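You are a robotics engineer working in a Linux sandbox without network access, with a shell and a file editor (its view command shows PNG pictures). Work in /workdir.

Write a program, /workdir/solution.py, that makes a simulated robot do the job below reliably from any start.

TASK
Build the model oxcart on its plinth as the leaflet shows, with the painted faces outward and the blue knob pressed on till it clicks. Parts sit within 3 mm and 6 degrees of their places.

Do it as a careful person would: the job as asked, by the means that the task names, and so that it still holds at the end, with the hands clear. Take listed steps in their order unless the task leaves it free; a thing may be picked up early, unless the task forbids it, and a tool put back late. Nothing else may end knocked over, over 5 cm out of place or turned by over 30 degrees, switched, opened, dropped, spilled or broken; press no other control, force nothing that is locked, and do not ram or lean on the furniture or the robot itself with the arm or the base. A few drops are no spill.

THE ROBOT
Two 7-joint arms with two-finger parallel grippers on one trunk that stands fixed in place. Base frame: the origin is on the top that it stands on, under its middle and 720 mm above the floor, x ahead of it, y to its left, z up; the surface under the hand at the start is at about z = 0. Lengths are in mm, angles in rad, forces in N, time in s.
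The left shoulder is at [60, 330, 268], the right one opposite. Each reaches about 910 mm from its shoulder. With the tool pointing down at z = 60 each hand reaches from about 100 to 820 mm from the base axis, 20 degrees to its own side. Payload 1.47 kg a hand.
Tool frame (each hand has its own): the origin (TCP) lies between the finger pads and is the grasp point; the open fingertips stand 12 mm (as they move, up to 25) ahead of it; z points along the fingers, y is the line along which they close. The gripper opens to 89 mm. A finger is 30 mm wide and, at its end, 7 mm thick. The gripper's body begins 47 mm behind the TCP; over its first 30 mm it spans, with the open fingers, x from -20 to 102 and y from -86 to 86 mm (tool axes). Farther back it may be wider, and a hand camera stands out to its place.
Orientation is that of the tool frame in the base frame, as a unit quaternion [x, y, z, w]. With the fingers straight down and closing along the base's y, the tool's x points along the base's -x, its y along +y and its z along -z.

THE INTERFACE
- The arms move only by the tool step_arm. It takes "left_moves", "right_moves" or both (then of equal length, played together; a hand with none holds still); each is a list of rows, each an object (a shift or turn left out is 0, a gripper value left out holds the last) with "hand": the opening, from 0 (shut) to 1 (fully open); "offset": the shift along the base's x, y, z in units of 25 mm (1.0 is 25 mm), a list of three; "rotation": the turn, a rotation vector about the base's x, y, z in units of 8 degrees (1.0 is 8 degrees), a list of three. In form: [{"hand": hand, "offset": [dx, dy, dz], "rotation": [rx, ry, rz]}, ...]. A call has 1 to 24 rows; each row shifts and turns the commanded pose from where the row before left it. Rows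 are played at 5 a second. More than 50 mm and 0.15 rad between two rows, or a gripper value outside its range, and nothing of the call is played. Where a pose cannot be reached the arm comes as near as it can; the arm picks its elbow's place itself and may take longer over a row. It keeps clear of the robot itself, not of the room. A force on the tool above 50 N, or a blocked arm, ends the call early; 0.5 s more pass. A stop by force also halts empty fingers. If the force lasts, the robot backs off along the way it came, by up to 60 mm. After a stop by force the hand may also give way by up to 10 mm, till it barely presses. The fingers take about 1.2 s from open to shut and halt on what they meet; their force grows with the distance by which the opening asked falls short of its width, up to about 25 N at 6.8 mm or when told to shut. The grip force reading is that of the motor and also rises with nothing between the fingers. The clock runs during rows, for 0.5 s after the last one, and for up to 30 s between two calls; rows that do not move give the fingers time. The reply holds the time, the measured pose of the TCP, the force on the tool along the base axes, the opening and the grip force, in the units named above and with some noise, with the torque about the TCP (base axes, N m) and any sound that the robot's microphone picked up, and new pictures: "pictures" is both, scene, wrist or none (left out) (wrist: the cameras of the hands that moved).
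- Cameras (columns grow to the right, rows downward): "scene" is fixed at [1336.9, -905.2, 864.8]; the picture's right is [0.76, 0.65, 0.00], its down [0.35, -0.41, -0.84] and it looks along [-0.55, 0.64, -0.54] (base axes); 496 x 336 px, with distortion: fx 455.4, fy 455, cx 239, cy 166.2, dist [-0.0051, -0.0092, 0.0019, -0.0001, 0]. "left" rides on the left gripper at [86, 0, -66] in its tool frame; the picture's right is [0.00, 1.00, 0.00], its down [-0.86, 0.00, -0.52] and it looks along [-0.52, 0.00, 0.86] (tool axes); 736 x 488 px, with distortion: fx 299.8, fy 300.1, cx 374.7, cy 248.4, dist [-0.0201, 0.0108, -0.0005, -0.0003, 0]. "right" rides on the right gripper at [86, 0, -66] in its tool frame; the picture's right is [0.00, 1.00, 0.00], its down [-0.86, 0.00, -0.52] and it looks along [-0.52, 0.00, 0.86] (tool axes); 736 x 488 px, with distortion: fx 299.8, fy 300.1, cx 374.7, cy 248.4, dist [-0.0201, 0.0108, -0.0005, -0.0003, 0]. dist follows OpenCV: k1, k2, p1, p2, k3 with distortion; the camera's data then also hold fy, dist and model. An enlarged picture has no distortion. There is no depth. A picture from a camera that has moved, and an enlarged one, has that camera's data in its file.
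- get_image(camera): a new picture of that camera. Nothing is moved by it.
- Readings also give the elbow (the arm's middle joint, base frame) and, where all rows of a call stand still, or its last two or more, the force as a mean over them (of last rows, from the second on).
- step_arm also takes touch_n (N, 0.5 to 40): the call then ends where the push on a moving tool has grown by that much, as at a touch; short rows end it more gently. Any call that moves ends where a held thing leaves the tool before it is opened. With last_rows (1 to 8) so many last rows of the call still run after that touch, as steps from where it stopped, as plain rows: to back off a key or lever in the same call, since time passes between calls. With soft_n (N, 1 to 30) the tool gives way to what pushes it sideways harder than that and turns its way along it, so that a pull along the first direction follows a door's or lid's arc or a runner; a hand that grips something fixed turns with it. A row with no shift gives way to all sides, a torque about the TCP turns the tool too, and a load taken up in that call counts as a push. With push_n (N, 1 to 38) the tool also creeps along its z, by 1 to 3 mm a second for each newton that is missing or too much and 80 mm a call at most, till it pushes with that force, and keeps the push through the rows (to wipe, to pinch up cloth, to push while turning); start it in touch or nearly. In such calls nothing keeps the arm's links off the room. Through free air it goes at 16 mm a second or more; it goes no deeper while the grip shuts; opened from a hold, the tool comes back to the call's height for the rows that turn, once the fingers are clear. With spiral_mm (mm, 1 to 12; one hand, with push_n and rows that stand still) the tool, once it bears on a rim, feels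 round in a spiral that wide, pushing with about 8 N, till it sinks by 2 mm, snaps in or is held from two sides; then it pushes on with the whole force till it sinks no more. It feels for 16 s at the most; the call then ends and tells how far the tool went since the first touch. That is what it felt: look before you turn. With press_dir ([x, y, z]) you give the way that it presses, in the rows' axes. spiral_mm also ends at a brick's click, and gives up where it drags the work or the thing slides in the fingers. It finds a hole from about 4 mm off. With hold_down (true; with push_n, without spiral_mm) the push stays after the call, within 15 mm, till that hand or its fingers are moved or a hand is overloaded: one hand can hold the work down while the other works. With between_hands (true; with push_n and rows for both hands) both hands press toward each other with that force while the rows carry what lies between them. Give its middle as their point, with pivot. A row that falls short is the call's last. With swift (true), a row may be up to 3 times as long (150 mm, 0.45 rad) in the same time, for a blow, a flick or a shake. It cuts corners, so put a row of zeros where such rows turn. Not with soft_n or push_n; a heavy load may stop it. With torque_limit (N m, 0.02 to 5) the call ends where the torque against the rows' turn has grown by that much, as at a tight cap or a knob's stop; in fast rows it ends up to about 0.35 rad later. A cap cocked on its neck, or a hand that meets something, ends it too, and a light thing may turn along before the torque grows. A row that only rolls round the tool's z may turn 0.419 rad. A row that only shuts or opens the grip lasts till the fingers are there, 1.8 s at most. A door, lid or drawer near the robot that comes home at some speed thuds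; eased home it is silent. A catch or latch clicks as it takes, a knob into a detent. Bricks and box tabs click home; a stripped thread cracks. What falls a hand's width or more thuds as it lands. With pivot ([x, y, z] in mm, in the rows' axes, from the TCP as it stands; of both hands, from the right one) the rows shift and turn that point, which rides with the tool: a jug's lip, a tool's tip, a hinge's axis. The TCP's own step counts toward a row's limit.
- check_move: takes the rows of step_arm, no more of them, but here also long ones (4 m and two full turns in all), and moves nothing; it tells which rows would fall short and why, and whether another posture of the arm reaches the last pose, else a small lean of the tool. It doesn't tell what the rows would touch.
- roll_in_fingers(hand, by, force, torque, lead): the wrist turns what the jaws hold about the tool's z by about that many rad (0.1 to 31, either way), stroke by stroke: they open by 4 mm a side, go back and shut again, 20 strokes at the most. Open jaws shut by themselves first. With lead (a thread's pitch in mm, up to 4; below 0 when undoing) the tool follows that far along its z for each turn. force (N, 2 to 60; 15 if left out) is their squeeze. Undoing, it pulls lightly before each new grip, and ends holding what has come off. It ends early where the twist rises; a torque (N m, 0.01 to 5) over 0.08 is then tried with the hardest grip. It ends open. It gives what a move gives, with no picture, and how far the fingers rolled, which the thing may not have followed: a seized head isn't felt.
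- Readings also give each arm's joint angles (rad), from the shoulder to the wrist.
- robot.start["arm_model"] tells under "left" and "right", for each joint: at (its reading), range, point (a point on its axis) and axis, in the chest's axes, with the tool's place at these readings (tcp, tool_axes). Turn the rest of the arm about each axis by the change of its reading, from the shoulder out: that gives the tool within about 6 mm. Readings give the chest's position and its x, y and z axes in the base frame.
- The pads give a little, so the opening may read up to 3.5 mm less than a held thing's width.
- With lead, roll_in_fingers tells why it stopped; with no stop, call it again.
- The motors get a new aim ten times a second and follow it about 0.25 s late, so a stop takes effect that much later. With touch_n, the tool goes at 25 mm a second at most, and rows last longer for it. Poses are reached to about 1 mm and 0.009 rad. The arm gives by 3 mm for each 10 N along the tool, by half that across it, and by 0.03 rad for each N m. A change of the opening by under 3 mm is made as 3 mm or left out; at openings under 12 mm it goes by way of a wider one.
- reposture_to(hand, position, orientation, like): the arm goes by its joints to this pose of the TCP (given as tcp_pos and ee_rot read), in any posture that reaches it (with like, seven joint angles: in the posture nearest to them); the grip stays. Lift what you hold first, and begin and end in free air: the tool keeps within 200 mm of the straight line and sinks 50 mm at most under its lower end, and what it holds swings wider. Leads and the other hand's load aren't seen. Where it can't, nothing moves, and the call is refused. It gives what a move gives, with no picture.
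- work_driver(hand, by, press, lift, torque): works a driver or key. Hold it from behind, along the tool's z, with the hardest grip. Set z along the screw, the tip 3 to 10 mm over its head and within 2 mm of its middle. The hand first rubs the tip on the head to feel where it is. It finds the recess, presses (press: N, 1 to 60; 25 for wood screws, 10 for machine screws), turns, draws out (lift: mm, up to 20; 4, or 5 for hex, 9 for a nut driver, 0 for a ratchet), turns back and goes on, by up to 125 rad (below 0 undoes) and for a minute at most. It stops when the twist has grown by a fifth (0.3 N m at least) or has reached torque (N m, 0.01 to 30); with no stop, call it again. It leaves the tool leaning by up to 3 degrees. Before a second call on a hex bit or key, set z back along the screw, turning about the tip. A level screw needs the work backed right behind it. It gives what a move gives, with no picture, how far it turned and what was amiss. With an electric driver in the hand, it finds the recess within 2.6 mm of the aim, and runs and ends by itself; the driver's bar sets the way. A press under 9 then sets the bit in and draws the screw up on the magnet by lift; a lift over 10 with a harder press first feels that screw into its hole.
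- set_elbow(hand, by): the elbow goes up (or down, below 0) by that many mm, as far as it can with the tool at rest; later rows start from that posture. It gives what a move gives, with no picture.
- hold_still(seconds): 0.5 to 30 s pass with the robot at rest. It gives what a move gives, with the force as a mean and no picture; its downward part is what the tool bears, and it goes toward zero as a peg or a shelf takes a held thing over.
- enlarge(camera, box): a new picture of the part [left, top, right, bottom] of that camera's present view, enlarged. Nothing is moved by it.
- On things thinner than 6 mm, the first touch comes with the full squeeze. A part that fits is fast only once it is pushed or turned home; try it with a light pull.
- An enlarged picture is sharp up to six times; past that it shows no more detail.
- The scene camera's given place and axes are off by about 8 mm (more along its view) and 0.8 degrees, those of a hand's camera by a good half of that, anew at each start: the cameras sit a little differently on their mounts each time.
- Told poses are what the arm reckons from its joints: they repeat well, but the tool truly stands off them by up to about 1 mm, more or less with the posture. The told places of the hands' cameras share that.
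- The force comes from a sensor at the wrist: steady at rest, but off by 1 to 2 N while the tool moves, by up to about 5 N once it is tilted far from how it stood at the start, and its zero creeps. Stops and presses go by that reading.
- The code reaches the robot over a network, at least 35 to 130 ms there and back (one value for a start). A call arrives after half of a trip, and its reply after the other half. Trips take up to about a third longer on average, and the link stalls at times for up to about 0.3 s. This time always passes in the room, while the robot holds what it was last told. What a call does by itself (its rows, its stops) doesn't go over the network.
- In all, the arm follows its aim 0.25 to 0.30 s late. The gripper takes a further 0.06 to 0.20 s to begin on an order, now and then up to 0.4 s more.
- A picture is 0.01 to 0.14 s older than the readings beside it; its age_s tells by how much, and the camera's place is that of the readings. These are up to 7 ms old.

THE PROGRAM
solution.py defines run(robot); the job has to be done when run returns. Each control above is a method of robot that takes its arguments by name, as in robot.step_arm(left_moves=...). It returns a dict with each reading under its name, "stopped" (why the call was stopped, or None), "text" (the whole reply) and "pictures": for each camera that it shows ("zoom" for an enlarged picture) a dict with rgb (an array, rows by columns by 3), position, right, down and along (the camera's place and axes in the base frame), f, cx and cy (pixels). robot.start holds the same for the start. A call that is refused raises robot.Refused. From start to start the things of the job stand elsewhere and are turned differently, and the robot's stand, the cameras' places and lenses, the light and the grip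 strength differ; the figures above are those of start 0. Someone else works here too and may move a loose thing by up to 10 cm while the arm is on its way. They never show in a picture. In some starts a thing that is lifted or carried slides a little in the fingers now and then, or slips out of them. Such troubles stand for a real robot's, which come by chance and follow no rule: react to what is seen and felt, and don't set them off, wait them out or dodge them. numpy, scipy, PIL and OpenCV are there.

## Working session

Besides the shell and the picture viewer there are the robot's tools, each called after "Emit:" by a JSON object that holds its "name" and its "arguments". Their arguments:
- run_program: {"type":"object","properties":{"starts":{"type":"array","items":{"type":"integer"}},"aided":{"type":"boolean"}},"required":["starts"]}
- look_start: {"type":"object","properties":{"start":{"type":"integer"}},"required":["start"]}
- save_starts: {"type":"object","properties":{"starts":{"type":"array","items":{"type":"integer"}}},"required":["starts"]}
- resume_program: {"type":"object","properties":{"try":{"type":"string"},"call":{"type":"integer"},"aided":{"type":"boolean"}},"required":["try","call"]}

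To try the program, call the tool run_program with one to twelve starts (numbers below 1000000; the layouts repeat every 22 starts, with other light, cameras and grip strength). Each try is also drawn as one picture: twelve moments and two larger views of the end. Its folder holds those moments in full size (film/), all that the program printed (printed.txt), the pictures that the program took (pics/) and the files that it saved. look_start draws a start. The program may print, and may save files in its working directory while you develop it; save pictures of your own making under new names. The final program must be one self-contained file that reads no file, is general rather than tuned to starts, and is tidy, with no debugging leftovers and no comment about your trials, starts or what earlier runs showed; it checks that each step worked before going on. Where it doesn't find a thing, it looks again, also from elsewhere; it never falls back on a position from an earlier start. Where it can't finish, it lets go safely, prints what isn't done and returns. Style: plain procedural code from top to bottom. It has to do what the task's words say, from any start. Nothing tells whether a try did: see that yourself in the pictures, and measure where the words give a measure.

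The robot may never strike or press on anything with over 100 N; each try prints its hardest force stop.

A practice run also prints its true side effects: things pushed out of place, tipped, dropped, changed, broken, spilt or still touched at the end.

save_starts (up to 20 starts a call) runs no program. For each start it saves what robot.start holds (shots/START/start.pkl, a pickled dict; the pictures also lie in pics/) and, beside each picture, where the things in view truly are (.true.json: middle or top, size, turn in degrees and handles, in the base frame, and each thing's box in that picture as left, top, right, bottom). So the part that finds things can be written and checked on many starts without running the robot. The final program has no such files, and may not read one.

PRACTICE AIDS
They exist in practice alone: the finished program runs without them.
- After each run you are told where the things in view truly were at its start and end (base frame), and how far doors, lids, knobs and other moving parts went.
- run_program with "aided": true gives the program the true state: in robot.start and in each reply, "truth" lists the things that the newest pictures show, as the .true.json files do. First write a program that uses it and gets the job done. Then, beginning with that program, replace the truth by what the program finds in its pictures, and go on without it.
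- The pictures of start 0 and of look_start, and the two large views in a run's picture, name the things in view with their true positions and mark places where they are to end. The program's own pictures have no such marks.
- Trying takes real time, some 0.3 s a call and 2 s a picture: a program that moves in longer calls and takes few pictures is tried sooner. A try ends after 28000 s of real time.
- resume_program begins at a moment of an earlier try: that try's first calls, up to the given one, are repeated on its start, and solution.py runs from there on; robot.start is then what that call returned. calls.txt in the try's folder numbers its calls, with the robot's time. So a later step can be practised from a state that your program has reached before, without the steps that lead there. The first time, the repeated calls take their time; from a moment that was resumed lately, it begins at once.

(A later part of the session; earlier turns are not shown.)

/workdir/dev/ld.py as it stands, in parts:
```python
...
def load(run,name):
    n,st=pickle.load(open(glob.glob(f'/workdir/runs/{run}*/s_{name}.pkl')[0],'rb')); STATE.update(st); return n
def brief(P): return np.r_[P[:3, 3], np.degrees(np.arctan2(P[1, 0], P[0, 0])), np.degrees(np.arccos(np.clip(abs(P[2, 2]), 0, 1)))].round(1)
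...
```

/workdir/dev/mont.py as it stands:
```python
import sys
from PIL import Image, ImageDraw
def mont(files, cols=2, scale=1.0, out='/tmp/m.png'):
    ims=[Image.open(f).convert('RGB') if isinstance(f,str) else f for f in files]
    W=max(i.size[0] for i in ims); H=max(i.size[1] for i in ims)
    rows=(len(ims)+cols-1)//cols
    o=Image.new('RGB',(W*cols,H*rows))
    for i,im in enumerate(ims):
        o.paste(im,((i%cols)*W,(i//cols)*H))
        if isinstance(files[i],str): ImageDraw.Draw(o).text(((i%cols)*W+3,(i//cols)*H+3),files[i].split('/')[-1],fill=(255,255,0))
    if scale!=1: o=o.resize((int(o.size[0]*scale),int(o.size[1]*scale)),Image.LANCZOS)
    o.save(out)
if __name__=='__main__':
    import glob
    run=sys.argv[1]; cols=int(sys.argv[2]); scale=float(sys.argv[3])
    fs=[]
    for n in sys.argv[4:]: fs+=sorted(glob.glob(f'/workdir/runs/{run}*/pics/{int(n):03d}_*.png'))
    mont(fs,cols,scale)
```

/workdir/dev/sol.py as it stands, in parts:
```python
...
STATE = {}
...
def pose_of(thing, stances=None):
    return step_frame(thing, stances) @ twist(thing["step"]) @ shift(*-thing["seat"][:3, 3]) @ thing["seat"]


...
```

```bash
cd /workdir; cat src/e_find.py; cat dev/build.py dev/wrap.py
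```

```text
# ---------------------------------------------------------------- colours

TABLE_COLOUR = np.array([139.0, 87.0, 48.0])
# Paint, how common it is, then the mean and the spread of log(red / green), log(blue / green) and log brightness.
SHADES = [("table", 0.6, 0.51, -0.62, 4.0, 0.07, 0.1, 0.3), ("table", 4, 0.43, -0.53, 4.53, 0.04, 0.07, 0.15),
          ("tray", 0.5, 0.26, -0.28, 4.1, 0.06, 0.06, 0.3), ("tray", 1.2, 0.21, -0.27, 4.72, 0.03, 0.04, 0.17),
          ("dark", 0.2, 0.6, -0.45, 3.6, 0.07, 0.11, 0.3), ("dark", 0.5, 0.45, -0.26, 4.18, 0.06, 0.05, 0.17),
          ("dark", 0.3, 0.31, -0.18, 4.53, 0.06, 0.04, 0.2), ("room", 0.7, 0.66, -0.14, 4.27, 0.07, 0.05, 0.2),
          ("red", 0.7, 1.17, -0.44, 3.73, 0.22, 0.12, 0.3), ("red", 0.5, 0.88, -0.27, 4.39, 0.22, 0.1, 0.25),
          ("blue", 0.3, 0.05, 0.2, 3.6, 0.15, 0.15, 0.46), ("blue", 0.7, -0.26, 0.4, 3.95, 0.14, 0.12, 0.35),
          ("yellow", 0.3, 0.38, -1.27, 4.3, 0.06, 0.28, 0.26), ("yellow", 0.7, 0.32, -1.1, 4.85, 0.05, 0.22, 0.17),
          ("green", 0.4, -0.3, -0.57, 3.9, 0.18, 0.1, 0.25), ("green", 0.6, -0.48, -0.52, 4.48, 0.14, 0.08, 0.2),
          ("wood", 0.5, 0.33, -0.5, 4.45, 0.06, 0.05, 0.24), ("wood", 1, 0.27, -0.46, 4.97, 0.04, 0.05, 0.17),
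          ("brass", 0.25, 0.62, -1.2, 3.68, 0.08, 0.2, 0.2), ("brass", 0.25, 0.46, -0.84, 4.14, 0.08, 0.16, 0.27),
          ("black", 0.7, 0.18, -0.1, 3.55, 0.1, 0.09, 0.33), ("paper", 1, 0.1, -0.12, 5.25, 0.04, 0.04, 0.2)]
TINT_LOW, TINT_STEP, TINT_BINS = np.array([-1.0, -1.9, 2.4]), np.array([0.025, 0.025, 0.2]), (112, 112, 16)


@functools.lru_cache(None)
def paint_chances():
    """For each paint and each bin of colours, the chance that such a pixel shows that paint."""
    tints = TINT_LOW + TINT_STEP * (np.indices(TINT_BINS).reshape(3, -1).T + 0.5)
    chances = np.zeros((len(PAINTS), len(tints)), np.float32)
    for paint, weight, *numbers in SHADES:
        mean, spread = np.reshape(numbers, (2, 3))
        chances[PAINTS.index(paint)] += weight / spread.prod() * (1 + (((tints - mean) / spread) ** 2).sum(1) / 12) ** -7.5
    chances /= chances.sum(0) + 0.1
    for paint, lookalike in (("red", "room"), ("brass", "yellow"), ("black", "blue")):
        chances[PAINTS.index(paint)] += 0.33 * chances[PAINTS.index(lookalike)]
    return chances


def tint_of(rgb):
    logs = np.log(rgb + 8)
    return np.stack([logs[..., 0] - logs[..., 1], logs[..., 2] - logs[..., 1], logs.mean(-1)], axis=-1)


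def balance_colours(views):
    """Sets a camera's colour gains so that the table top has its usual colour."""
    spots = np.mgrid[250:700:8, -500:500:8, 0:1].reshape(3, -1).T
    pixels = [project(view, inverse(camera_pose(view)), spots) for view in views]
    colours = np.concatenate([sample(view["rgb"], at[None])[0][in_picture(view, at)] for view, at in zip(views, pixels)])
    gain = np.ones(3)
    for width in (0.25, 0.15, 0.15):
        like = (np.abs(tint_of(colours * gain) - tint_of(TABLE_COLOUR)) < (width, width, 0.7)).all(1)
        gain = TABLE_COLOUR / np.median(colours[like], axis=0)
    STATE["gains"][views[0]["hand"]] = gain.astype(np.float32)


def colour_bins(hand, rgb):
    cells = ((tint_of(rgb * STATE["gains"][hand]) - TINT_LOW) / TINT_STEP).astype(np.int32)
    return np.ravel_multi_index(np.moveaxis(cells, -1, 0), TINT_BINS, mode="clip").astype(np.int32)


def tint_bins(view):
    if "bins" not in view:
        view["bins"] = colour_bins(view["hand"], view["rgb"])
    return view["bins"]


# ---------------------------------------------------------------- finding things

TABLE_AREA = np.array([(215, -560), (735, 560)])


def known_scene(view, but=None):
    """The view with, for every third pixel, the depth of the nearest known thing and the paint it accounts for (255: any)."""
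    rows, columns = (np.array(view["rgb"].shape[:2]) + 2) // 3
    rays = np.stack([*np.meshgrid(np.arange(columns) * 3 + 1, np.arange(rows) * 3 + 1), np.ones((rows, columns))], -1)
    rays = (rays @ np.linalg.inv(view["lens"]).T).astype(np.float32)
    depth, claimed = np.full((rows, columns), 1e4, np.float32), np.zeros((rows, columns), np.uint8)
    to_camera = inverse(camera_pose(view))
    for shape, pose in blockers_in(view, but):
        pose = to_camera @ pose
        solids = [solid for solid in shape["solids"] if not solid.get("flat")]
        for solid, planes in zip(solids, np.split(shape["planes"], shape["first_plane"][1:])):
            pixels = project(view, pose, solid["corners"]) / 3
            (left, top), (right, bottom) = np.clip([pixels.min(0), pixels.max(0) + 1], 0, (columns, rows)).astype(int)
            if left == right or top == bottom or carry(pose, solid["corners"])[:, 2].max() < 5:
                continue
            normals = pose[:3, :3] @ planes[:, :3].T
            rates = rays[top:bottom, left:right] @ normals.astype(np.float32) + np.float32(1e-12)
            crossings = (pose[:3, 3] @ normals - planes[:, 3]).astype(np.float32) / rates
            enter, leave = np.where(rates < 0, crossings, 0).max(2), np.where(rates > 0, crossings, 1e4).min(2)
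            nearer = (enter < leave) & (enter < depth[top:bottom, left:right])
            depth[top:bottom, left:right][nearer] = enter[nearer]
            claimed[top:bottom, left:right][nearer] = PAINTS.index(solid["paint"]) if solid["paint"] in ("tray", "dark") else 255
    return dict(view, bins=tint_bins(view), to_camera=to_camera, depth=depth, claimed=cv2.dilate(claimed, np.ones((3, 3))))


def paint_evidence(scene, points, paints):
    """From -1 to 1: whether the picture shows these paints at these points; 0 where it cannot tell."""
    pixels = project(scene, scene["to_camera"], points)
    distance = points @ scene["to_camera"][2, :3] + scene["to_camera"][2, 3]
    shown = in_picture(scene, pixels, 1) & (distance > 20) & (distance < 620)
    columns, rows = np.moveaxis(np.where(shown[..., None], pixels + 0.5, 0).astype(np.int32), -1, 0)
    shown &= scene["depth"][rows // 3, columns // 3] > distance - 4
    evidence = np.minimum(3 * paint_chances()[paints, scene["bins"][rows, columns]] - 1, 1)
    claimed = scene["claimed"][rows // 3, columns // 3]
    return np.where(((claimed == 255) | (claimed == paints)) & (evidence > 0), 0.25, 1) * evidence * shown, shown


def merit(shape, poses, scenes, count):
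    """How well each of these poses of a shape explains the colours in the pictures."""
    skin = shape["skin"][(shape["skin"][:, 6] > 1) & ((shape["skin"][:, 3:6] @ poses[:, 2, :3].T).max(1) > -0.8)][:count]
    turns = poses[:, :3, :3].transpose(0, 2, 1)
    points, normals = skin[:, :3] @ turns + poses[:, None, :3, 3], skin[:, 3:6] @ turns
    total = np.zeros(len(poses))
    for scene in scenes:
        facing = np.maximum(dot(unit(inverse(scene["to_camera"])[:3, 3] - points), normals), 0)
        total += (facing * paint_evidence(scene, points, skin[:, 6].astype(int))[0]).mean(1)
    return 4 * total / len(scenes)


def moved_poses(pose, frame, steps):
    """A pose moved by each of the steps, which count in the given frame."""
    moves = np.tile(np.eye(4), (len(steps), 1, 1))
    moves[:, :3, :3], moves[:, :3, 3] = Rotation.from_rotvec(steps[:, 3:]).as_matrix(), steps[:, :3]
    return frame @ moves @ inverse(frame) @ pose


def best_pose_near(shape, pose, frame, spread, scenes, rounds=8):
    """Searches about a pose, in ever narrower random steps, for the one that best explains the colours."""
    mean, width = np.zeros(6), spread
    for _ in range(rounds):
        steps = mean + width * STATE["dice"].normal(size=(120, 6))
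        merits = merit(shape, moved_poses(pose, frame, steps), scenes, 120 + 2 * int(shape["radius"])) - 0.002 * ((steps / spread) ** 2).sum(1)
        best = np.argsort(-merits)[:14]
        mean, width = steps[best].mean(0), 0.35 * width + 0.75 * steps[best].std(0)
    return merits[best].mean(), moved_poses(pose, frame, mean[None])[0]


def agreement(thing, views):
    """The shares of a thing's outline and of its paint that the views bear out, and how many of its points they show."""
    edges, paints = [], []
    for view in views:
        line = seen_outline(thing, view)
        if line is None:
            continue
        pose, camera = pose_of(thing, view["stances"]), camera_pose(view)
        gaps, clarity, _ = find_edges(view, inverse(camera) @ pose, line, 2.0)
        edges += list((np.minimum(2 * clarity, 1) * (np.abs(gaps) < 0.5 + line["pixel"]))[line["rim"]])
        skin = shape_of(thing["kind"])["skin"][:400]
        points = carry(pose, skin[:, :3])
        pixels = project(view, inverse(camera), points)
        facing = dot(unit(camera[:3, 3] - points), skin[:, 3:6] @ pose[:3, :3].T) > 0.3
        keep = np.flatnonzero(facing & (skin[:, 6] > 1) & in_picture(view, pixels))
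        keep = keep[~hidden(points[keep], camera[:3, 3], blockers_in(view, thing) + [(shape_of(thing["kind"]), pose)])]
        columns, rows = (pixels[keep] + 0.5).astype(int).T
        paints += list(paint_chances()[skin[keep, 6].astype(int), tint_bins(view)[rows, columns]])
    return sum(edges) / (len(edges) + 3), sum(paints) / (len(paints) + 3), len(edges)


def ground_level(spot):
    """The height of the table, tray, plinth or cart floor under a spot."""
    level = 0.0
    for thing in STATE["things"]:
        if thing["kind"] in ("plinth", "body_tray", "wheel_tray", "floor"):
            corners, pose = SOLIDS[thing["kind"]][0]["corners"], pose_of(thing)
            inside = carry(inverse(pose), np.r_[spot[:2], pose[2, 3]])[:2]
            if (inside > corners.min(0)[:2]).all() and (inside < corners.max(0)[:2]).all():
                level = max(level, carry(pose, corners)[:, 2].mean() + np.ptp(corners[:, 2]) / 2)
    return level


def rests_of(kind):
    """The ways in which a thing can rest on level ground, as poses with its centre over the origin."""
    upright, on_end, on_flank, upended = np.eye(4), turn(X, 90), turn(Y, 90), turn(X, 180)
    turns = dict(wheel=[on_end, turn(X, -90), upright], pin=[upright, on_end], sack=[upright, on_end], knob=[upright, on_end],
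                 chassis=[upright, upended], side=[on_end, turn(X, -90)], gate=[on_end, upright], bar=[upright, on_flank], yoke=[upright, on_flank, upended])
    rests = []
    for rest in turns.get(kind, [upright]):
        corners = carry(rest, shape_of(kind)["corners"])
        rests.append(shift(*-(corners.min(0) + corners.max(0))[:2] / 2, -corners[:, 2].min()) @ rest)
    return rests


def likely_spots(shape, scenes, area, heights, count):
    """The places in an area where most of a shape's chief paint shows that nothing known accounts for."""
    paints = shape["skin"][:, 6].astype(int)
    size = np.sqrt(sum(ConvexHull(solid["corners"]).area for solid in shape["solids"] if not solid.get("flat"))) / 8
    cell = max(4.0, size / 4)
    grid = np.stack(np.meshgrid(*(np.arange(low, high, cell) for low, high in np.transpose(area)), heights, indexing="ij"), -1)
    votes, seen = np.zeros(grid.shape[:3]), np.zeros(grid.shape[:3])
    for scene in scenes:
        evidence, shown = paint_evidence(scene, grid, np.bincount(paints[paints > 1]).argmax())
        votes, seen = votes + np.maximum(evidence, 0), seen + shown
    votes = cv2.GaussianBlur(votes / (seen + 1.5), (0, 0), size / cell / 1.5).reshape(-1)
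    grid, spots = grid.reshape(-1, 3), []
    while len(spots) < count and votes.max() > 0.01:
        spots.append(grid[votes.argmax()])
        votes[np.linalg.norm(grid - spots[-1], axis=1) < 2.5 * size] = 0
    return spots


def rough_guesses(kind, scenes, area, rests, anyhow):
    """Poses of a thing that roughly explain the colours in an area, best first: (merit, pose, its ground pose, scenes)."""
    shape, dice = shape_of(kind), STATE["dice"]
    heights = np.arange(8, 180, 12) if anyhow else np.unique([carry(rest, shape["centre"])[2].round() + 4 for rest in rests])
    guesses = []
    for spot in likely_spots(shape, scenes, area, heights, 4 if shape["radius"] > 150 else 6):
        near = [scene for scene in scenes if in_picture(scene, project(scene, scene["to_camera"], spot), -shape["radius"] / 2)]
        starts = [(shift(*spot[:2], ground_level(spot)) @ rest, (1, 1, 0, 0, 0, 1), 250) for rest in rests]
        starts += [(shift(*spot - shape["centre"]), np.ones(6), 1000)] * bool(anyhow)
        for (pose, free, count), quarter in itertools.product(starts * bool(near), range(4)):
            steps = np.c_[dice.normal(0, 0.2 * shape["radius"] + 1, (count, 3)), dice.uniform(-np.pi, np.pi, (count, 2)),
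                          (dice.random(count) + quarter - 2) * np.pi / 2] * free
            poses = moved_poses(pose, shift(*carry(pose, shape["centre"])), steps)
            merits = merit(shape, poses, near, 60 + int(shape["radius"])) * len(near) / (len(near) + 1)
            guesses.append((merits.max(), poses[merits.argmax()], not all(free), near))
    return sorted(guesses, key=lambda guess: -guess[0])


def likeness(thing, views):
    """From 0 to 1: how well the views bear out that a thing is where it is thought to be."""
    edges, paint, count = agreement(thing, views)
    return edges * paint * count / (count + 30)


def search(kind, views, area=TABLE_AREA, anyhow=False):
    """Candidates for a thing that is not yet known, at rest on the ground or lying anyhow: (score, thing), best first."""
    shape = shape_of(kind)
    large = shape["radius"] > 150
    guesses = []
    scenes = [known_scene(view) for view in views]
    for _, pose, grounded, near in rough_guesses(kind, scenes, area, rests_of(kind), anyhow)[:8]:
        tilt = 12 if not grounded else 0.3 if large else 4
        rise = 6 if not grounded else tilt / 3
        spread = slack((2 + shape["radius"] / 8,) * 2 + (rise,), (tilt, tilt, 10))
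        worth, better = best_pose_near(shape, pose, shift(*carry(pose, shape["centre"])), spread, near)
        thing = seat(dict(kind=kind), None, pose, slack((50, 50, rise), (tilt, tilt, 50)) if grounded else FREE)
        guesses.append((worth * len(near) / (len(near) + 1), set_pose(thing, better)))
    guesses, found = [thing for _, thing in sorted(guesses, key=lambda guess: -guess[0])[:4]], []
    if guesses and kind == "plinth":
        guesses[1:] = [seat(dict(kind=kind), None, pose_of(guesses[0]) @ HALF_TURN, guesses[0]["slack"])]
    for thing in guesses[:2 if large else 4]:
        adjust(views, [thing], [thing], [reach for reach in (30, 24, 18, 12, 9, 6, 4) if reach < shape["radius"] / 9] + [3, 2, 2])
        odd = 0.005 * ((thing["step"] / thing["slack"]) ** 2).sum() + 0.08 * (pose_of(thing)[2, 2] < 0.8)
        found.append((likeness(thing, views) - odd, thing))
    return sorted(found, key=lambda pair: -pair[0])
"""build.py [dev [until=NAME] [resume=RUN:step] [extra=FILE]] | final"""
import glob,sys,zlib,base64,pickle
src=''.join(open(f).read() for f in sorted(glob.glob('/workdir/src/[a-z]_*.py')))
open('/workdir/dev/sol.py','w').write(src)
dev=src+open('/workdir/dev/wrap.py').read()
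open('/workdir/dev/soldev.py','w').write(dev)
if len(sys.argv)>1:
    o=dict(a.split('=') for a in sys.argv[2:])
    if 'until' in o: dev+=f"DEV['until']={o['until'].replace('_',' ')!r}\n"
    if 'resume' in o:
        r,s=o['resume'].split(':'); b=open(glob.glob(f'/workdir/runs/{r}*/s_{s}.pkl')[0],'rb').read()
        dev+=f"DEV['resume']={base64.b64encode(zlib.compress(b))!r}\n"; print('resume at call',pickle.loads(b)[0])
    if 'extra' in o: dev+=open(o['extra']).read()
    open('/workdir/solution.py','w').write(dev if sys.argv[1]=='dev' else src)


# ================================================================ dev wrapper
import pickle, time, zlib, base64, traceback, os
np.set_printoptions(precision=2, suppress=True, linewidth=200)
DEV = dict(n=0, replies=[], t0=time.process_time(), draw=True, out='.', truth={})
def log(*a):
    DEV.setdefault('f', None)
    if DEV['f'] is None: DEV['f'] = open(DEV['out'] + '/log.txt', 'w')
    print(*a, file=DEV['f'], flush=True)
def deg(s): return np.array(s) * [1, 1, 1, 57.3, 57.3, 57.3]
def brief(P): return np.r_[P[:3, 3], np.degrees(np.arctan2(P[1, 0], P[0, 0])), np.degrees(np.arccos(np.clip(abs(P[2, 2]), 0, 1)))].round(1)
def short(s): return 'TOUCH' if 'changed by as much' in s else s[:150]
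_call = call
def call(control, **kw):
    r = _call(control, **kw); DEV['n'] += 1
    DEV['replies'].append((control, {k: ({c: {a: b for a, b in p.items() if a != 'rgb'} for c, p in v.items()} if k == 'pictures' and v else v) for k, v in r.items()}))
    for t in r.get('truth') or []: DEV['truth'][t['name'], DEV['n']] = t
    if control in ('step_arm', 'reposture_to', 'hold_still'):
        hs = [h for h in HANDS if h + '_moves' in kw or kw.get('hand') == h] or DEV.get('last', HANDS); DEV['last'] = hs
        s = ' '.join(f"{h[0]}{brief(tool(h))} w{STATE['stances'][h]['width']:.1f} F{STATE['stances'][h]['force'].round(1)}" for h in hs)
        rows = kw.get(hs[0] + '_moves', [])
        log(f"   {DEV['n']} {control[:4]}{len(rows) or ''}", *[f'{k}={v}' for k, v in kw.items() if k.endswith(('_n', '_mm'))], s, short(r['stopped'] or ''), *[l for l in r['text'].split('\n') if any(w in l.lower() for w in ('sound', 'heard', 'click', 'thud', 'microph'))])
    return r
_make_view = make_view
def make_view(*a):
    v = _make_view(*a); v['n'] = DEV['n']; return v
def overlay(v, things, tag=''):
    if not DEV['draw']: return
    im = np.clip(v['rgb'] * 1.15, 0, 255).astype(np.uint8)
    for t in things:
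        line = seen_outline(t, v)
        if line is None: continue
        for p in project(v, inverse(camera_pose(v)) @ pose_of(t, v['stances']), line['points']):
            cv2.circle(im, tuple((p * 16).round().astype(int)), 10, (0, 255, 0) if isinstance(t['parent'], str) else (0, 255, 255), -1, cv2.LINE_AA, 4)
    cv2.putText(im, f"{v['n']} {tag}", (3, 15), 0, 0.55, (255, 255, 0)); cv2.imwrite(f"{DEV['out']}/o{v['n']:04d}.jpg", im[..., ::-1], [1, 88])
_refit = refit
def refit(views, things, *a):
    before = [pose_of(t) for t in things]
    _refit(views, things, *a)
    for v in views: overlay(v, things, DEV.get('step', ''))
    log('  fit', [v['n'] for v in views], *[f"{t['kind']}{deg(untwist(inverse(b) @ pose_of(t))).round(1)}{np.array(agreement(t, views))}" for t, b in zip(things, before) if t is things[-1] or t is things[0] or t is DEV.get('target')])
_search = search
def search(kind, views, *a):
    f = _search(kind, views, *a); log(' search', kind, len(views), *[f'{s:.2f}{brief(pose_of(t)).round()}' for s, t in f[:3]], 'cpu %.0f' % (time.process_time() - DEV['t0']))
    return f
_take = take
def take(plan):
    DEV['target'] = plan['thing']
    log(' take', plan['thing']['kind'], 'HANDOVER' * ('meeting' in plan), plan['hand'], brief(pose_of(plan['thing'])), 'tool', brief(pose_of(plan['thing']) @ plan['tool']), 'cost %.2f' % plan['cost'], 'open', plan['opening'], 'cpu %.0f' % (time.process_time() - DEV['t0']))
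    return _take(plan)
_confirm = confirm
def confirm(hand, thing, name, spot):
    goal = pose_of(dict(thing, step=np.zeros(6)))
    try: return _confirm(hand, thing, name, spot)
    finally: log(' confirm', name, deg(thing['step']))
_put_down = put_down
def put_down(hand):
    log(' put_down', held_by(hand)[0]['kind']); DEV.setdefault('troubles', []).append(f"{DEV['n']}:put {held_by(hand)[0]['kind']}"); return _put_down(hand)
_push_home = push_home
def push_home(hand, kind, aim, way):
    log('  before', deg(untwist(inverse(aim(0)) @ tool(hand))).round(1))
    left = _push_home(hand, kind, aim, way)
    log('  after', deg(untwist(inverse(aim(0)) @ tool(hand))).round(1), 'left %.1f' % left); return left
def _init(self, *a):
    Exception.__init__(self, *a); log(' TROUBLE', DEV['n'], str(a[0])[:150])
    if 'no clear way' in a[0] and 'go_and_see' in ''.join(traceback.format_stack()): return
    len(DEV.get('troubles', [])) < 8 and snapshot('t%d' % DEV['n']); DEV.setdefault('troubles', []).append(f"{DEV['n']}:{str(a[0])[4:40]}")
Trouble.__init__ = _init
def snapshot(name):
    pickle.dump((DEV['n'], {k: v for k, v in STATE.items() if k != 'robot'}), open(f"{DEV['out']}/s_{name.replace(' ', '_')}.pkl", 'wb'))
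_build = build
def build(name, *a):
    if name == DEV.get('until') or len(DEV.get('troubles', [])) > 25: raise SystemExit
    DEV['step'] = name; log('==', name, 'call', DEV['n'], 'cpu %.0f' % (time.process_time() - DEV['t0'])); snapshot(name)
    return _build(name, *a)
_begin = begin
def begin(robot):
    if 'resume' in DEV: STATE['robot'] = robot
    else: _begin(robot)
_survey = survey
def survey():
    if 'resume' in DEV:
        DEV['n'], state = pickle.loads(zlib.decompress(base64.b64decode(DEV['resume']))); STATE.update(state); return
    _survey()
    log(' mounts', *[deg(STATE['mounts'][h]['step']) for h in HANDS])
_run = run
def run(robot):
    try: _run(robot)
    except SystemExit: pass
    except Exception: log(traceback.format_exc()); print(traceback.format_exc()[-600:])
    finally:
        snapshot('end')
        pickle.dump((DEV['n'] - len(DEV['replies']), {k: v for k, v in robot.start.items() if k != 'pictures'}, DEV['replies'], DEV.get('resume')), open(DEV['out'] + '/replies.pkl', 'wb'))
        print('built', len(STATE['built']) - 1, 'calls', DEV['n'], 'cpu %.0f' % (time.process_time() - DEV['t0']), *DEV.get('troubles', [])[:5], sep=' ')
```

```bash
cd /workdir; awk '/== yoke/{f=1} f' runs/020_start1/log.txt | cut -c1-230 | head -70; ls runs/020_start1 | grep -E '^o07' | tr '\n' ' '
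```

```text
== yoke call 691 cpu 184
 take yoke  left [652.2 184.4   7.4 177.3   1.3] tool [650.  152.5  39.4 -92.7   1.3] cost 1.56 open 33.4 cpu 186
   692 repo r[ 330.  -479.7  300.8   89.9    0.1] w88.9 F[-0.8 -0.4 -0.5] 
   693 repo l[648.8 153.4 172.  -92.6   1.3] w59.8 F[ 0.1 -0.2 -0.2] 
   694 step3 touch_n=12 l[648.7 153.   94.2 -92.6   1.2] w59.8 F[ 0.1 -0.2  0. ] 
   695 hold l[648.8 153.   94.5 -92.6   1.3] w59.8 F[ 0.1 -0.3 -0.3] 
  fit [696] yoke[ 0.9  0.5  0.4 -0.1 -2.4 -0. ][  0.98   0.95 173.  ]
   697 step1 l[648.8 153.   94.5 -92.6   1.3] w32.9 F[ 0.1 -0.3 -0.3] 
   698 hold l[648.8 153.   94.5 -92.6   1.3] w32.9 F[ 0.1 -0.3 -0.3] 
   699 step3 touch_n=12 l[650.9 152.1  70.1 -92.5   1. ] w32.9 F[ 0.  -0.5 -0.1] 
   700 step10 touch_n=6 l[650.4 151.5  39.9 -92.5   1. ] w32.9 F[ 0.1 -0.1 -0.2] 
   701 step1 l[650.4 151.5  39.8 -92.5   1. ] w16.1 F[-0.  -0.2 -0.3] 
   702 hold l[650.4 151.5  39.8 -92.5   1. ] w16.1 F[-0.1 -0.3 -0.3] 
   703 step7 touch_n=12 l[650.1 151.6  79.6 -92.5   1. ] w16.1 F[-0.3 -0.3 -0.5] 
   704 step4 l[649.4 151.8 182.8 -92.5   1. ] w16.1 F[ 0.1 -0.2 -0.6] 
   705 repo l[616.6 -41.8 182.1  91.6   0.3] w16.1 F[-0.1 -0.2 -1.1] 
   706 step1 touch_n=12 l[616.7 -41.8 154.   91.5   0.3] w16.1 F[ 0.1 -0.2 -0.1] 
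   707 repo r[ 618.3 -169.4  247.4  -90.1   35. ] w88.9 F[-0.7 -0.5 -0.6] 
   708 hold r[ 618.  -169.5  247.1  -90.    35.1] w88.9 F[-0.9 -0.6 -0.8] 
   710 hold r[ 618.  -169.5  247.1  -90.    35.1] w88.9 F[-0.9 -0.6 -0.8] 
  fit [709, 711] plinth[-0.2 -0.1 -0.   0.1  0.   0.1][  0.91   0.63 188.  ] yoke[ 0.1  0.1  0.3 -0.1  0.2  0.1][  0.93   0.86 359.  ]
   712 step3 touch_n=12 l[616.7 -41.6 136.5  91.4   0.6] w16.1 F[-0.1  0.  -0.6] 
   713 hold l[616.7 -41.7 136.7  91.4   0.5] w16.1 F[-0.1 -0.1 -0.6] 
   715 hold l[616.7 -41.7 136.7  91.4   0.5] w16.1 F[-0.1 -0.1 -0.6] 
  fit [714, 716] plinth[-0.  -0.   0.  -0.1 -0.  -0. ][  0.86   0.59 178.  ] yoke[-0. -0. -0. -0. -0.  0.][  0.93   0.87 359.  ]
   717 step1 touch_n=12 l[616.7 -41.5 135.4  91.4   0.6] w16.1 F[-0.2 -0.1 -0.6] 
  before [  0.6   0.4 -28.6   0.1   0.3  -0.1]
   718 step20 touch_n=4 l[616.4 -42.5 130.9  91.4   0.4] w16.1 F[-1.2  0.6  0.5] TOUCH
   719 hold l[616.4 -42.5 130.9  91.4   0.4] w16.1 F[-1.3  0.6  0.3] 
  after [ -0.5   0.  -24.1   0.1   0.1  -0.1] left 24.1
   720 step1 touch_n=12 l[616.4 -41.7 136.2  91.4   0.5] w16.1 F[ 0.  -0.6 -0.6] 
   721 hold l[616.4 -41.9 136.   91.4   0.6] w16.1 F[-0.  -0.6 -0.6] 
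   723 hold l[616.4 -41.9 136.   91.4   0.5] w16.1 F[-0.  -0.6 -0.6] 
  fit [722, 724] plinth[ 0.1  0.1 -0.   0.   0.   0.1][  0.85   0.62 178.  ] yoke[ 0.  -0.1  0.2  0.  -0.  -0. ][  0.94   0.87 359.  ]
   725 step1 touch_n=12 l[616.4 -42.1 134.9  91.4   0.6] w16.1 F[ 0.2 -0.6 -0.6] 
  before [ -0.2  -0.1 -28.3   0.1   0.3  -0. ]
   726 step20 touch_n=4 l[616.4 -42.2 130.7  91.4   0.6] w16.1 F[-0.7  0.3  0.5] TOUCH
   727 hold l[616.5 -42.3 130.9  91.4   0.6] w16.1 F[-0.6 -0.1  0.1] 
  after [ -0.4   0.  -24.3   0.1   0.3  -0. ] left 24.3
   728 step1 touch_n=12 l[616.8 -41.8 136.2  91.4   0.6] w16.1 F[-0.2 -0.7 -0.4] 
   729 hold l[616.7 -42.3 136.4  91.4   0.5] w16.1 F[ 0.  -0.5 -0.4] 
   731 hold l[616.7 -42.3 136.4  91.4   0.5] w16.1 F[ 0.  -0.6 -0.4] 
  fit [730, 732] plinth[-0.1 -0.2  0.  -0.1 -0.   0. ][  0.88   0.63 178.  ] yoke[-0.   0.2 -0.2  0.  -0.1  0. ][  0.93   0.87 359.  ]
   733 step1 touch_n=12 l[618.  -41.5 135.1  91.4   0.6] w16.1 F[ 0.1 -0.4 -0.5] 
  before [  0.1   0.5 -28.5  -0.    0.3  -0. ]
   734 step20 touch_n=4 l[618.4 -41.9 132.3  91.4   0.2] w16.1 F[ 0.2 -0.4  0. ] TOUCH
   735 hold l[617.3 -41.5 132.1  91.4   0.3] w16.1 F[ 0.3 -0.3 -0.2] 
  after [  0.1  -0.2 -25.5  -0.1   0.1  -0. ] left 25.5
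   736 step1 touch_n=12 l[618.1 -41.5 135.4  91.4   0.3] w16.1 F[-0.1 -0.2 -0.7] 
   737 hold l[617.9 -41.6 136.   91.4   0.3] w16.1 F[ 0.1 -0.5 -0.7] 
   739 hold l[617.9 -41.6 136.   91.4   0.3] w16.1 F[ 0.1 -0.5 -0.8] 
  fit [738, 740] plinth[-0.1 -0.1 -0.   0.  -0.  -0.1][  0.88   0.61 179.  ] yoke[ 0.  -0.1  0.1 -0.   0.4  0. ][  0.94   0.89 347.  ]
   741 step1 touch_n=12 l[616.7 -42.1 134.9  91.5   0.3] w16.1 F[-0.1 -0.2 -0.8] 
  before [ -0.3   0.3 -28.4   0.3   0.   -0.1]
   742 step20 touch_n=4 l[616.6 -41.9 131.3  91.5   0.3] w16.1 F[-0.7  0.2 -0.2] TOUCH
   743 hold l[616.8 -42.  131.4  91.5   0.3] w16.1 F[-0.8  0.  -0.3] 
  after [ -0.2   0.4 -24.9   0.3   0.   -0.1] left 24.9
   744 step1 touch_n=12 l[616.5 -41.5 135.   91.5   0.2] w16.1 F[ 0.1 -0.4 -0.6] 
   745 hold l[616.7 -41.8 135.5  91.5   0.4] w16.1 F[ 0.1 -0.3 -0.5] 
   747 hold l[616.7 -41.8 135.5  91.5   0.4] w16.1 F[ 0.1 -0.3 -0.5] 
  fit [746, 748] plinth[ 0.1 -0.1 -0.   0.1 -0.  -0.1][  0.85   0.63 179.  ] yoke[ 0.  -0.   0.  -0.  -0.4 -0. ][  0.93   0.88 348.  ]
   749 step1 touch_n=12 l[617.6 -42.2 135.1  91.4   0.3] w16.1 F[ 0.1 -0.3 -0.5] 
  before [  0.6   0.4 -28.3   0.1  -0.1  -0.1]
   750 step20 touch_n=4 l[617.4 -42.3 131.8  91.4   0.3] w16.1 F[-0.5 -0.3  0.3] TOUCH
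   751 hold l[617.4 -42.3 131.8  91.4   0.3] w16.1 F[-0.5 -0.3  0.1] 
  after [  0.5   0.2 -25.    0.1  -0.1  -0. ] left 25.0
   752 step1 touch_n=12 l[617.6 -42.1 135.9  91.4   0.3] w16.1 F[ 0.1 -0.4 -0.7] 
   753 hold l[617.5 -42.2 135.7  91.4   0.3] w16.1 F[ 0.2 -0.4 -0.8] 
   755 hold l[617.5 -42.2 135.7  91.4   0.3] w16.1 F[ 0.2 -0.3 -0.8] 
  fit [754, 756] plinth[ 0.1 -0.  -0.  -0.  -0.  -0.1][  0.86   0.61 179.  ] yoke[-0.1  0.1 -0.1  0.1  0.5  0. ][  0.94   0.89 347.  ]
o0709.jpg o0711.jpg o0714.jpg o0716.jpg o0722.jpg o0724.jpg o0730.jpg o0732.jpg o0738.jpg o0740.jpg o0746.jpg o0748.jpg o0754.jpg o0756.jpg o0786.jpg 
```

```bash
cd /workdir; cat dev/om.py dev/ld.py dev/ld2.py dev/ed.py dev/py; ls runs/020_start1 | grep -v '^o0' | tr '\n' ' '
```

```text
import sys,glob
from mont import mont
fs=[f for n in sys.argv[4:] for f in glob.glob(f'/workdir/runs/{sys.argv[1]}*/o{int(n):04d}.jpg')] if sys.argv[1]!='t' else [f'/tmp/rp/o{int(n):04d}.jpg' for n in sys.argv[4:]]
from PIL import Image
mont([Image.open(f) for f in fs],int(sys.argv[2]),float(sys.argv[3]))
import pickle,glob,numpy as np,sol
from sol import *
np.set_printoptions(precision=2,suppress=True,linewidth=200)
def load(run,name):
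    n,st=pickle.load(open(glob.glob(f'/workdir/runs/{run}*/s_{name}.pkl')[0],'rb')); STATE.update(st); return n
def brief(P): return np.r_[P[:3, 3], np.degrees(np.arctan2(P[1, 0], P[0, 0])), np.degrees(np.arccos(np.clip(abs(P[2, 2]), 0, 1)))].round(1)
def put(hand,pose,width=None):
    s=STATE['stances'][hand]; STATE['stances'][hand]=dict(s,told=pose,angles=angles_for(hand,pose),width=s['width'] if width is None else width); STATE['aims'][hand]=pose
import pickle,glob,numpy as np,fake
import soldev as S
from soldev import *
S.DEV['out']='/tmp'; S.DEV['draw']=False
def load(run,name):
    n,st=pickle.load(open(glob.glob(f'/workdir/runs/{run}*/s_{name}.pkl')[0],'rb')); STATE.update(st)
    r=fake.Fake(0); STATE['robot']=r
    for h in HANDS:
        s=STATE['stances'][h]; r.r[h+'_tcp_pos']=list(s['told'][:3,3]); r.r[h+'_ee_rot']=list(Rotation.from_matrix(s['told'][:3,:3]).as_quat()); r.r[h+'_joint angles']=list(s['angles']); r.r[h+'_width']=s['width']
    r.r['stopped']=None
    return n
def kind(k): return [t for t in STATE['things'] if t['kind']==k]
def sub(p,*pairs):
    p='/workdir/'+p; s=open(p).read()
    for a,b in zip(pairs[::2],pairs[1::2]):
        assert s.count(a)==1,(p,a,s.count(a)); s=s.replace(a,b)
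    open(p,'w').write(s)
def redo(p,name,text):
    """replace the top-level function name by text"""
    import re
    p='/workdir/'+p; s=open(p).read()
    m=re.search(r'^def '+name+r'\(.*?(?=^\S|\Z)',s[:],re.S|re.M) if False else None
    a=s.index('\ndef '+name+'(')+1; m=re.search(r'\n\n\n(?=\S)',s[a:]); b=a+m.start()+1 if m else len(s)
    open(p,'w').write(s[:a]+text.strip('\n')+'\n'+s[b:] if text else s[:a]+s[b+2:])
#!/bin/bash
PYTHONPATH=/workdir/dev:$PYTHONPATH OMP_NUM_THREADS=1 exec python "$@"
calls.txt film film.png log.txt o1016.jpg pics printed.txt replies.pkl s_chassis.pkl s_end.pkl s_floor.pkl s_front_bar.pkl s_front_gate.pkl s_front_sack.pkl s_left_pin.pkl s_left_side.pkl s_left_wheel.pkl s_rear_bar.pkl s_rear_gate.pkl s_rear_sack.pkl s_right_pin.pkl s_right_side.pkl s_right_wheel.pkl s_t432.pkl s_t640.pkl s_t768.pkl s_t791.pkl s_t814.pkl s_t837.pkl s_yoke.pkl solution.py 
```

```bash
cd /workdir/dev; python om.py 020_start1 2 0.9 714 716 786 696; awk '/== yoke/{f=1} f' ../runs/020_start1/log.txt | cut -c1-200 | sed -n 71,115p
```

```text
   757 step1 touch_n=12 l[617.1 -42.2 134.5  91.5   0.4] w16.1 F[ 0.2 -0.2 -0.1] 
  before [ -0.1   0.1 -27.8   0.   -0.1  -0.1]
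   758 step20 touch_n=4 l[616.9 -42.2 131.5  91.5   0.2] w16.1 F[-0.7  0.2  0.2] TOUCH
   759 hold l[617.  -42.4 131.7  91.5   0.2] w16.1 F[-0.7 -0.1  0.1] 
  after [ -0.3  -0.  -25.    0.2  -0.1  -0.1] left 25.0
   760 step1 touch_n=12 l[617.5 -42.1 136.8  91.5   0.4] w16.1 F[-0.1  0.1 -0.4] 
 put_down yoke
   761 repo r[ 330.3 -480.   300.1   90.     0.1] w88.9 F[-0.9 -0.2 -0.6] 
   762 step2 l[617.3 -42.2 183.3  91.5   0.3] w16.1 F[ 0.4 -0.7 -0.7] 
   763 repo l[302.1 439.4 182.8  -0.2   0.7] w16.1 F[ 0.3 -0.7 -0.7] 
   764 step5 touch_n=12 l[301.9 439.4  63.2  -0.2   0.8] w16.1 F[ 0.1  0.  -0.5] 
   765 step19 touch_n=3 l[302.9 439.5  32.2  -0.2   0.8] w16.1 F[ 0.2 -0.5  0.7] TOUCH
   766 step1 l[301.  433.6  28.2  -1.1   0.6] w30.1 F[  3.4 -11.9  -4.4] 
   767 hold l[301.  433.6  28.2  -1.1   0.6] w30.1 F[  4.8 -17.6  -6.8] 
   768 step6 touch_n=12 l[302.4 440.   88.1  -0.2   0.7] w33.2 F[-0.2  0.1 -0.7] 
 TROUBLE 768 the yoke does not go into its place
   769 hold l[302.4 440.   87.9  -0.2   0.8] w33.2 F[ 0.   0.1 -0.7] 
   770 step1 l[302.4 440.   87.8  -0.2   0.8] w88.5 F[ 0.   0.  -0.7] 
   771 hold l[302.4 440.   87.8  -0.2   0.8] w88.5 F[ 0.   0.  -0.7] 
   772 step6 l[372.  438.8 226.   -0.   14.8] w88.5 F[-0.1 -0.8 -0.8] 
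   773 hold l[372.  439.  225.7  -0.   14.8] w88.5 F[ 0.1 -0.6 -0.9] 
   775 repo l[263.9 502.2 225.6 120.2  15.2] w88.5 F[ 0.4 -0.2  0. ] 
   776 hold l[264.2 502.1 225.6 119.9  15.1] w88.5 F[ 0.2 -0.3 -0. ] 
   778 repo l[ 264.2  377.1  226.1 -120.1   15. ] w88.5 F[-0.1 -0.3 -0.1] 
   779 hold l[ 264.2  376.9  226.1 -120.    15. ] w88.5 F[-0.1 -0.2 -0.2] 
 search yoke 3 0.75[270. 439.   0. -90.   1.] 0.75[270. 440.   0.  90.   1.] 0.75[270. 439.   0. -90.   1.] cpu 195
 take yoke  left [270.  438.9   0.  -90.1   0.9] tool [302.1 439.3  31.9  -0.1   0.9] cost 2.03 open 33.4 cpu 197
   781 step1 l[ 264.2  376.9  226.1 -120.    15. ] w60.5 F[-0.1 -0.2 -0.2] 
   782 hold l[ 264.2  376.9  226.1 -120.    15. ] w60.5 F[-0.1 -0.2 -0.2] 
   783 repo l[302.6 440.3 121.1  -0.1   1. ] w60.5 F[-0.1 -0.4 -0.1] 
   784 step2 touch_n=12 l[301.8 440.   86.6  -0.3   0.9] w60.5 F[-0.2 -0.4 -0.2] 
   785 hold l[301.8 440.   86.8  -0.3   0.9] w60.5 F[-0.1 -0.5 -0.3] 
  fit [786] yoke[-0.3  0.7  0.4  0.6  1.1 -0. ][  0.98   0.95 174.  ]
   787 step1 l[301.8 440.   86.7  -0.3   0.9] w33.6 F[-0.1 -0.5 -0.3] 
   788 hold l[301.8 440.   86.7  -0.3   0.9] w33.6 F[-0.1 -0.5 -0.2] 
   789 step3 touch_n=12 l[302.6 439.   62.8  -0.3   0.3] w33.6 F[-0.5 -0.5 -0.2] 
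   790 step10 touch_n=6 l[302.6 439.1  39.4  -0.2   0.5] w33.6 F[-0.3 -0.2  0.1] TOUCH
   791 step5 touch_n=12 l[301.3 438.4  88.   -0.2   0.5] w33.6 F[ 0.2 -0.4 -0.3] 
 TROUBLE 791 the yoke did not come between the fingers
   792 hold l[301.4 438.4  87.8  -0.2   0.5] w33.6 F[ 0.2 -0.3 -0.3] 
   793 step1 l[301.4 438.4  87.7  -0.2   0.5] w88.9 F[ 0.2 -0.3 -0.2] 
   794 hold l[301.4 438.4  87.7  -0.2   0.5] w88.9 F[ 0.2 -0.3 -0.2] 
   795 step6 l[371.7 439.4 225.3  -0.2  15.1] w88.9 F[ 0.2 -0.6 -0.8] 
   796 hold l[371.6 439.4 225.5  -0.1  14.9] w88.9 F[ 0.1 -0.8 -0.8] 
   798 repo l[ 264.3  376.6  225.3 -120.1   15.1] w88.9 F[-0.2 -0.1  0.4] 
```

View /tmp/m.png

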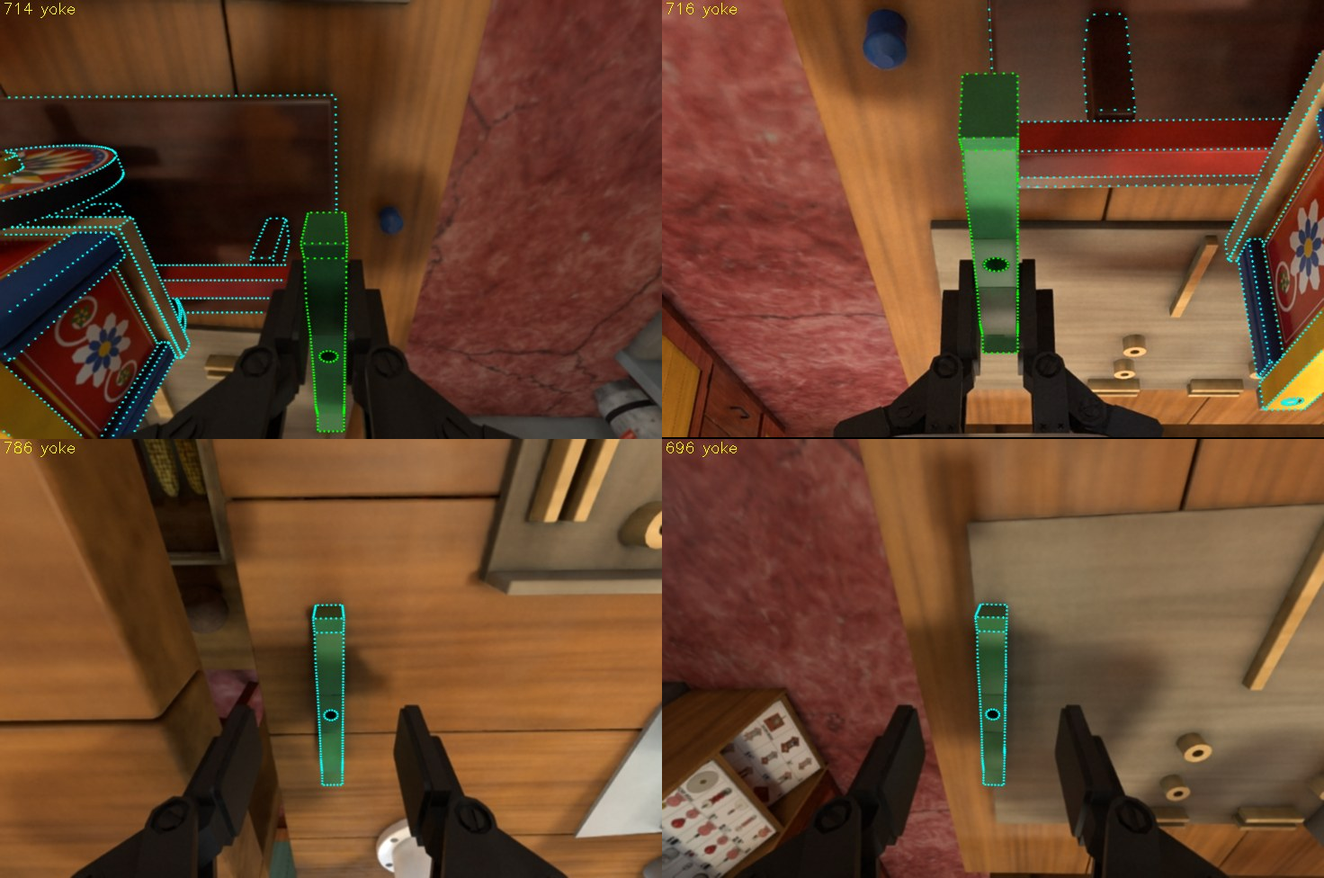

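```bash
cd /workdir; cat > /tmp/a.py <<'E'
from ld import *
n0,st,reps,_=pickle.load(open('/workdir/runs/020_start1/replies.pkl','rb'))
for n in (718,765,766,767,790):
    print(n, reps[n-n0-1][1]['text'][:900].replace('\n',' | '));print()
load('020_start1','t768')
for t in STATE['things']:
    if t['parent'] is None: print(t['kind'],brief(pose_of(t)))
E
dev/py /tmp/a.py; cat runs/020_start1/printed.txt | cut -c1-400 | head -20
```

```text
718 clock: 1239.4 | left_tcp_pos: [616.4, -42.6, 130.6] | left_ee_rot: [0.698, 0.716, 0.002, -0.003] | left_ft_force: [-1.2, 0.6, 0.5] | left_torque: [-0.07, -0.02, -0.03] | left_width: 16.1 | left_gripper_force: 27.7 | left_joint angles: [0.621, 0.81, -0.049, 1.14, 0.031, 1.199, 2.173] | left_elbow: [263.1, 188.0, 432.1] | right_tcp_pos: [618.0, -169.5, 247.1] | right_ee_rot: [-0.674, 0.674, 0.213, 0.213] | right_ft_force: [-0.9, -0.6, -0.7] | right_torque: [0.12, -0.13, -0.08] | right_width: 88.9 | right_gripper_force: 0.0 | right_joint angles: [0.042, 0.316, 0.028, 1.684, 0.656, 1.182, 1.37] | right_elbow: [201.0, -323.1, 529.9] | left joints allow a turn about the tool's z of: [5.585, -1.047] | chest position: [-0.1, -0.1, 268.0] | chest axes: [[1.0, 0.0, 0.0], [0.0, 1.0, 0.0], [0.0, 0.0, 1.0]] | stopped in row 6 (left hand): the force on the tool changed by as much as was asked; the commanded pose now lies on the row's line, 

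765 clock: 1299.9 | left_tcp_pos: [302.9, 439.5, 32.2] | left_ee_rot: [1.0, -0.002, 0.002, 0.007] | left_ft_force: [0.2, -0.5, 0.7] | left_torque: [0.08, 0.14, -0.01] | left_width: 16.1 | left_gripper_force: 27.5 | left_joint angles: [-0.398, -0.22, -0.035, 2.965, 0.016, 0.398, -0.449] | left_elbow: [48.1, 326.9, 565.0] | right_tcp_pos: [330.5, -479.9, 300.1] | right_ee_rot: [0.707, 0.707, 0.0, 0.001] | right_ft_force: [-0.6, -0.3, -0.4] | right_torque: [0.03, -0.1, 0.0] | right_width: 88.9 | right_gripper_force: 0.0 | right_joint angles: [-0.546, -0.586, 0.03, 2.363, 0.017, 1.363, -2.096] | right_elbow: [-39.8, -267.0, 541.0] | left joints allow a turn about the tool's z of: [3.316, -4.014] | chest position: [-0.1, -0.1, 268.0] | chest axes: [[1.0, 0.0, 0.0], [0.0, 1.0, 0.0], [0.0, 0.0, 1.0]] | stopped in row 18 (left hand): the force on the tool changed by as much as was asked; the commanded pose now lies on the row's line, as f

766 clock: 1301.2 | left_tcp_pos: [301.0, 433.6, 28.2] | left_ee_rot: [1.0, -0.01, -0.004, 0.003] | left_ft_force: [4.7, -17.6, -6.9] | left_mean force: [3.36, -11.86, -4.39] | left_torque: [0.39, 0.17, -0.25] | left_width: 30.1 | left_gripper_force: 0.2 | left_joint angles: [-0.394, -0.209, -0.014, 2.974, -0.002, 0.387, -0.426] | left_elbow: [51.0, 326.9, 566.0] | right_tcp_pos: [330.5, -479.9, 300.2] | right_ee_rot: [0.707, 0.707, 0.0, 0.001] | right_ft_force: [-0.6, -0.2, -0.5] | right_mean force: [-0.67, -0.33, -0.46] | right_torque: [0.01, -0.1, 0.0] | right_width: 88.9 | right_gripper_force: 0.1 | right_joint angles: [-0.546, -0.586, 0.03, 2.363, 0.017, 1.363, -2.096] | right_elbow: [-39.8, -267.0, 541.0] | left joints allow a turn about the tool's z of: [3.316, -4.014] | chest position: [-0.1, -0.1, 268.0] | chest axes: [[1.0, 0.0, -0.0001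], [0.0, 1.0, -0.0001], [0.0001, 0.0001, 1.0]]

767 clock: 1302.3 | left_tcp_pos: [301.0, 433.6, 28.2] | left_ee_rot: [1.0, -0.01, -0.004, 0.003] | left_ft_force: [4.6, -17.6, -6.7] | left_mean force: [4.84, -17.59, -6.75] | left_torque: [0.39, 0.16, -0.25] | left_width: 30.1 | left_gripper_force: 0.0 | left_joint angles: [-0.396, -0.209, -0.012, 2.974, -0.003, 0.387, -0.426] | left_elbow: [51.0, 326.9, 566.0] | right_tcp_pos: [330.5, -479.9, 300.2] | right_ee_rot: [0.707, 0.707, 0.0, 0.001] | right_ft_force: [-0.6, -0.3, -0.5] | right_mean force: [-0.63, -0.3, -0.48] | right_torque: [0.04, -0.1, 0.0] | right_width: 88.9 | right_gripper_force: 0.0 | right_joint angles: [-0.546, -0.586, 0.03, 2.363, 0.017, 1.363, -2.096] | right_elbow: [-39.8, -267.0, 541.0] | chest position: [-0.1, -0.1, 268.0] | chest axes: [[1.0, 0.0, -0.0001], [0.0, 1.0, -0.0001], [0.0001, 0.0001, 1.0]]

790 clock: 1342.4 | left_tcp_pos: [302.6, 439.1, 39.5] | left_ee_rot: [1.0, -0.002, 0.004, -0.002] | left_ft_force: [-0.3, -0.2, 0.1] | left_torque: [0.02, -0.02, -0.01] | left_width: 33.6 | left_gripper_force: 0.0 | left_joint angles: [-0.429, -0.262, 0.009, 2.974, 0.002, 0.422, -0.426] | left_elbow: [36.9, 319.1, 564.9] | right_tcp_pos: [330.5, -479.9, 300.1] | right_ee_rot: [0.707, 0.707, 0.0, 0.001] | right_ft_force: [-0.6, -0.6, -0.3] | right_torque: [0.07, -0.1, 0.01] | right_width: 88.9 | right_gripper_force: 0.2 | right_joint angles: [-0.546, -0.586, 0.03, 2.363, 0.017, 1.363, -2.096] | right_elbow: [-39.8, -267.0, 541.0] | left joints allow a turn about the tool's z of: [3.491, -4.014] | chest position: [-0.1, -0.1, 268.0] | chest axes: [[1.0, 0.0, 0.0], [0.0, 1.0, 0.0], [0.0, 0.0, 1.0]] | stopped in row 10 (left hand): the force on the tool changed by as much as was asked; the commanded pose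 now lies on the row's line, a

wheel_tray [ 388.6 -347.7   -0.2   -3.9    0.1]
body_tray [436.5 129.   -0.2   0.1   0.2]
plinth [490.9 -77.7   0.    1.5   0.2]
leaflet [282.4 -14.1   0.    5.7   0.7]
yoke [270.7 439.2  -0.2 -90.    0.2]
knob [666.1 -67.2  -0.1 164.6   1.1]
Not done: the yoke did not come between the fingers
built 14 calls 1021 cpu 247 432:front gate does not sit in its place 446:put gate 640:bar cannot be gripped as it seems to 760:put yoke 768:yoke does not go into its place
```

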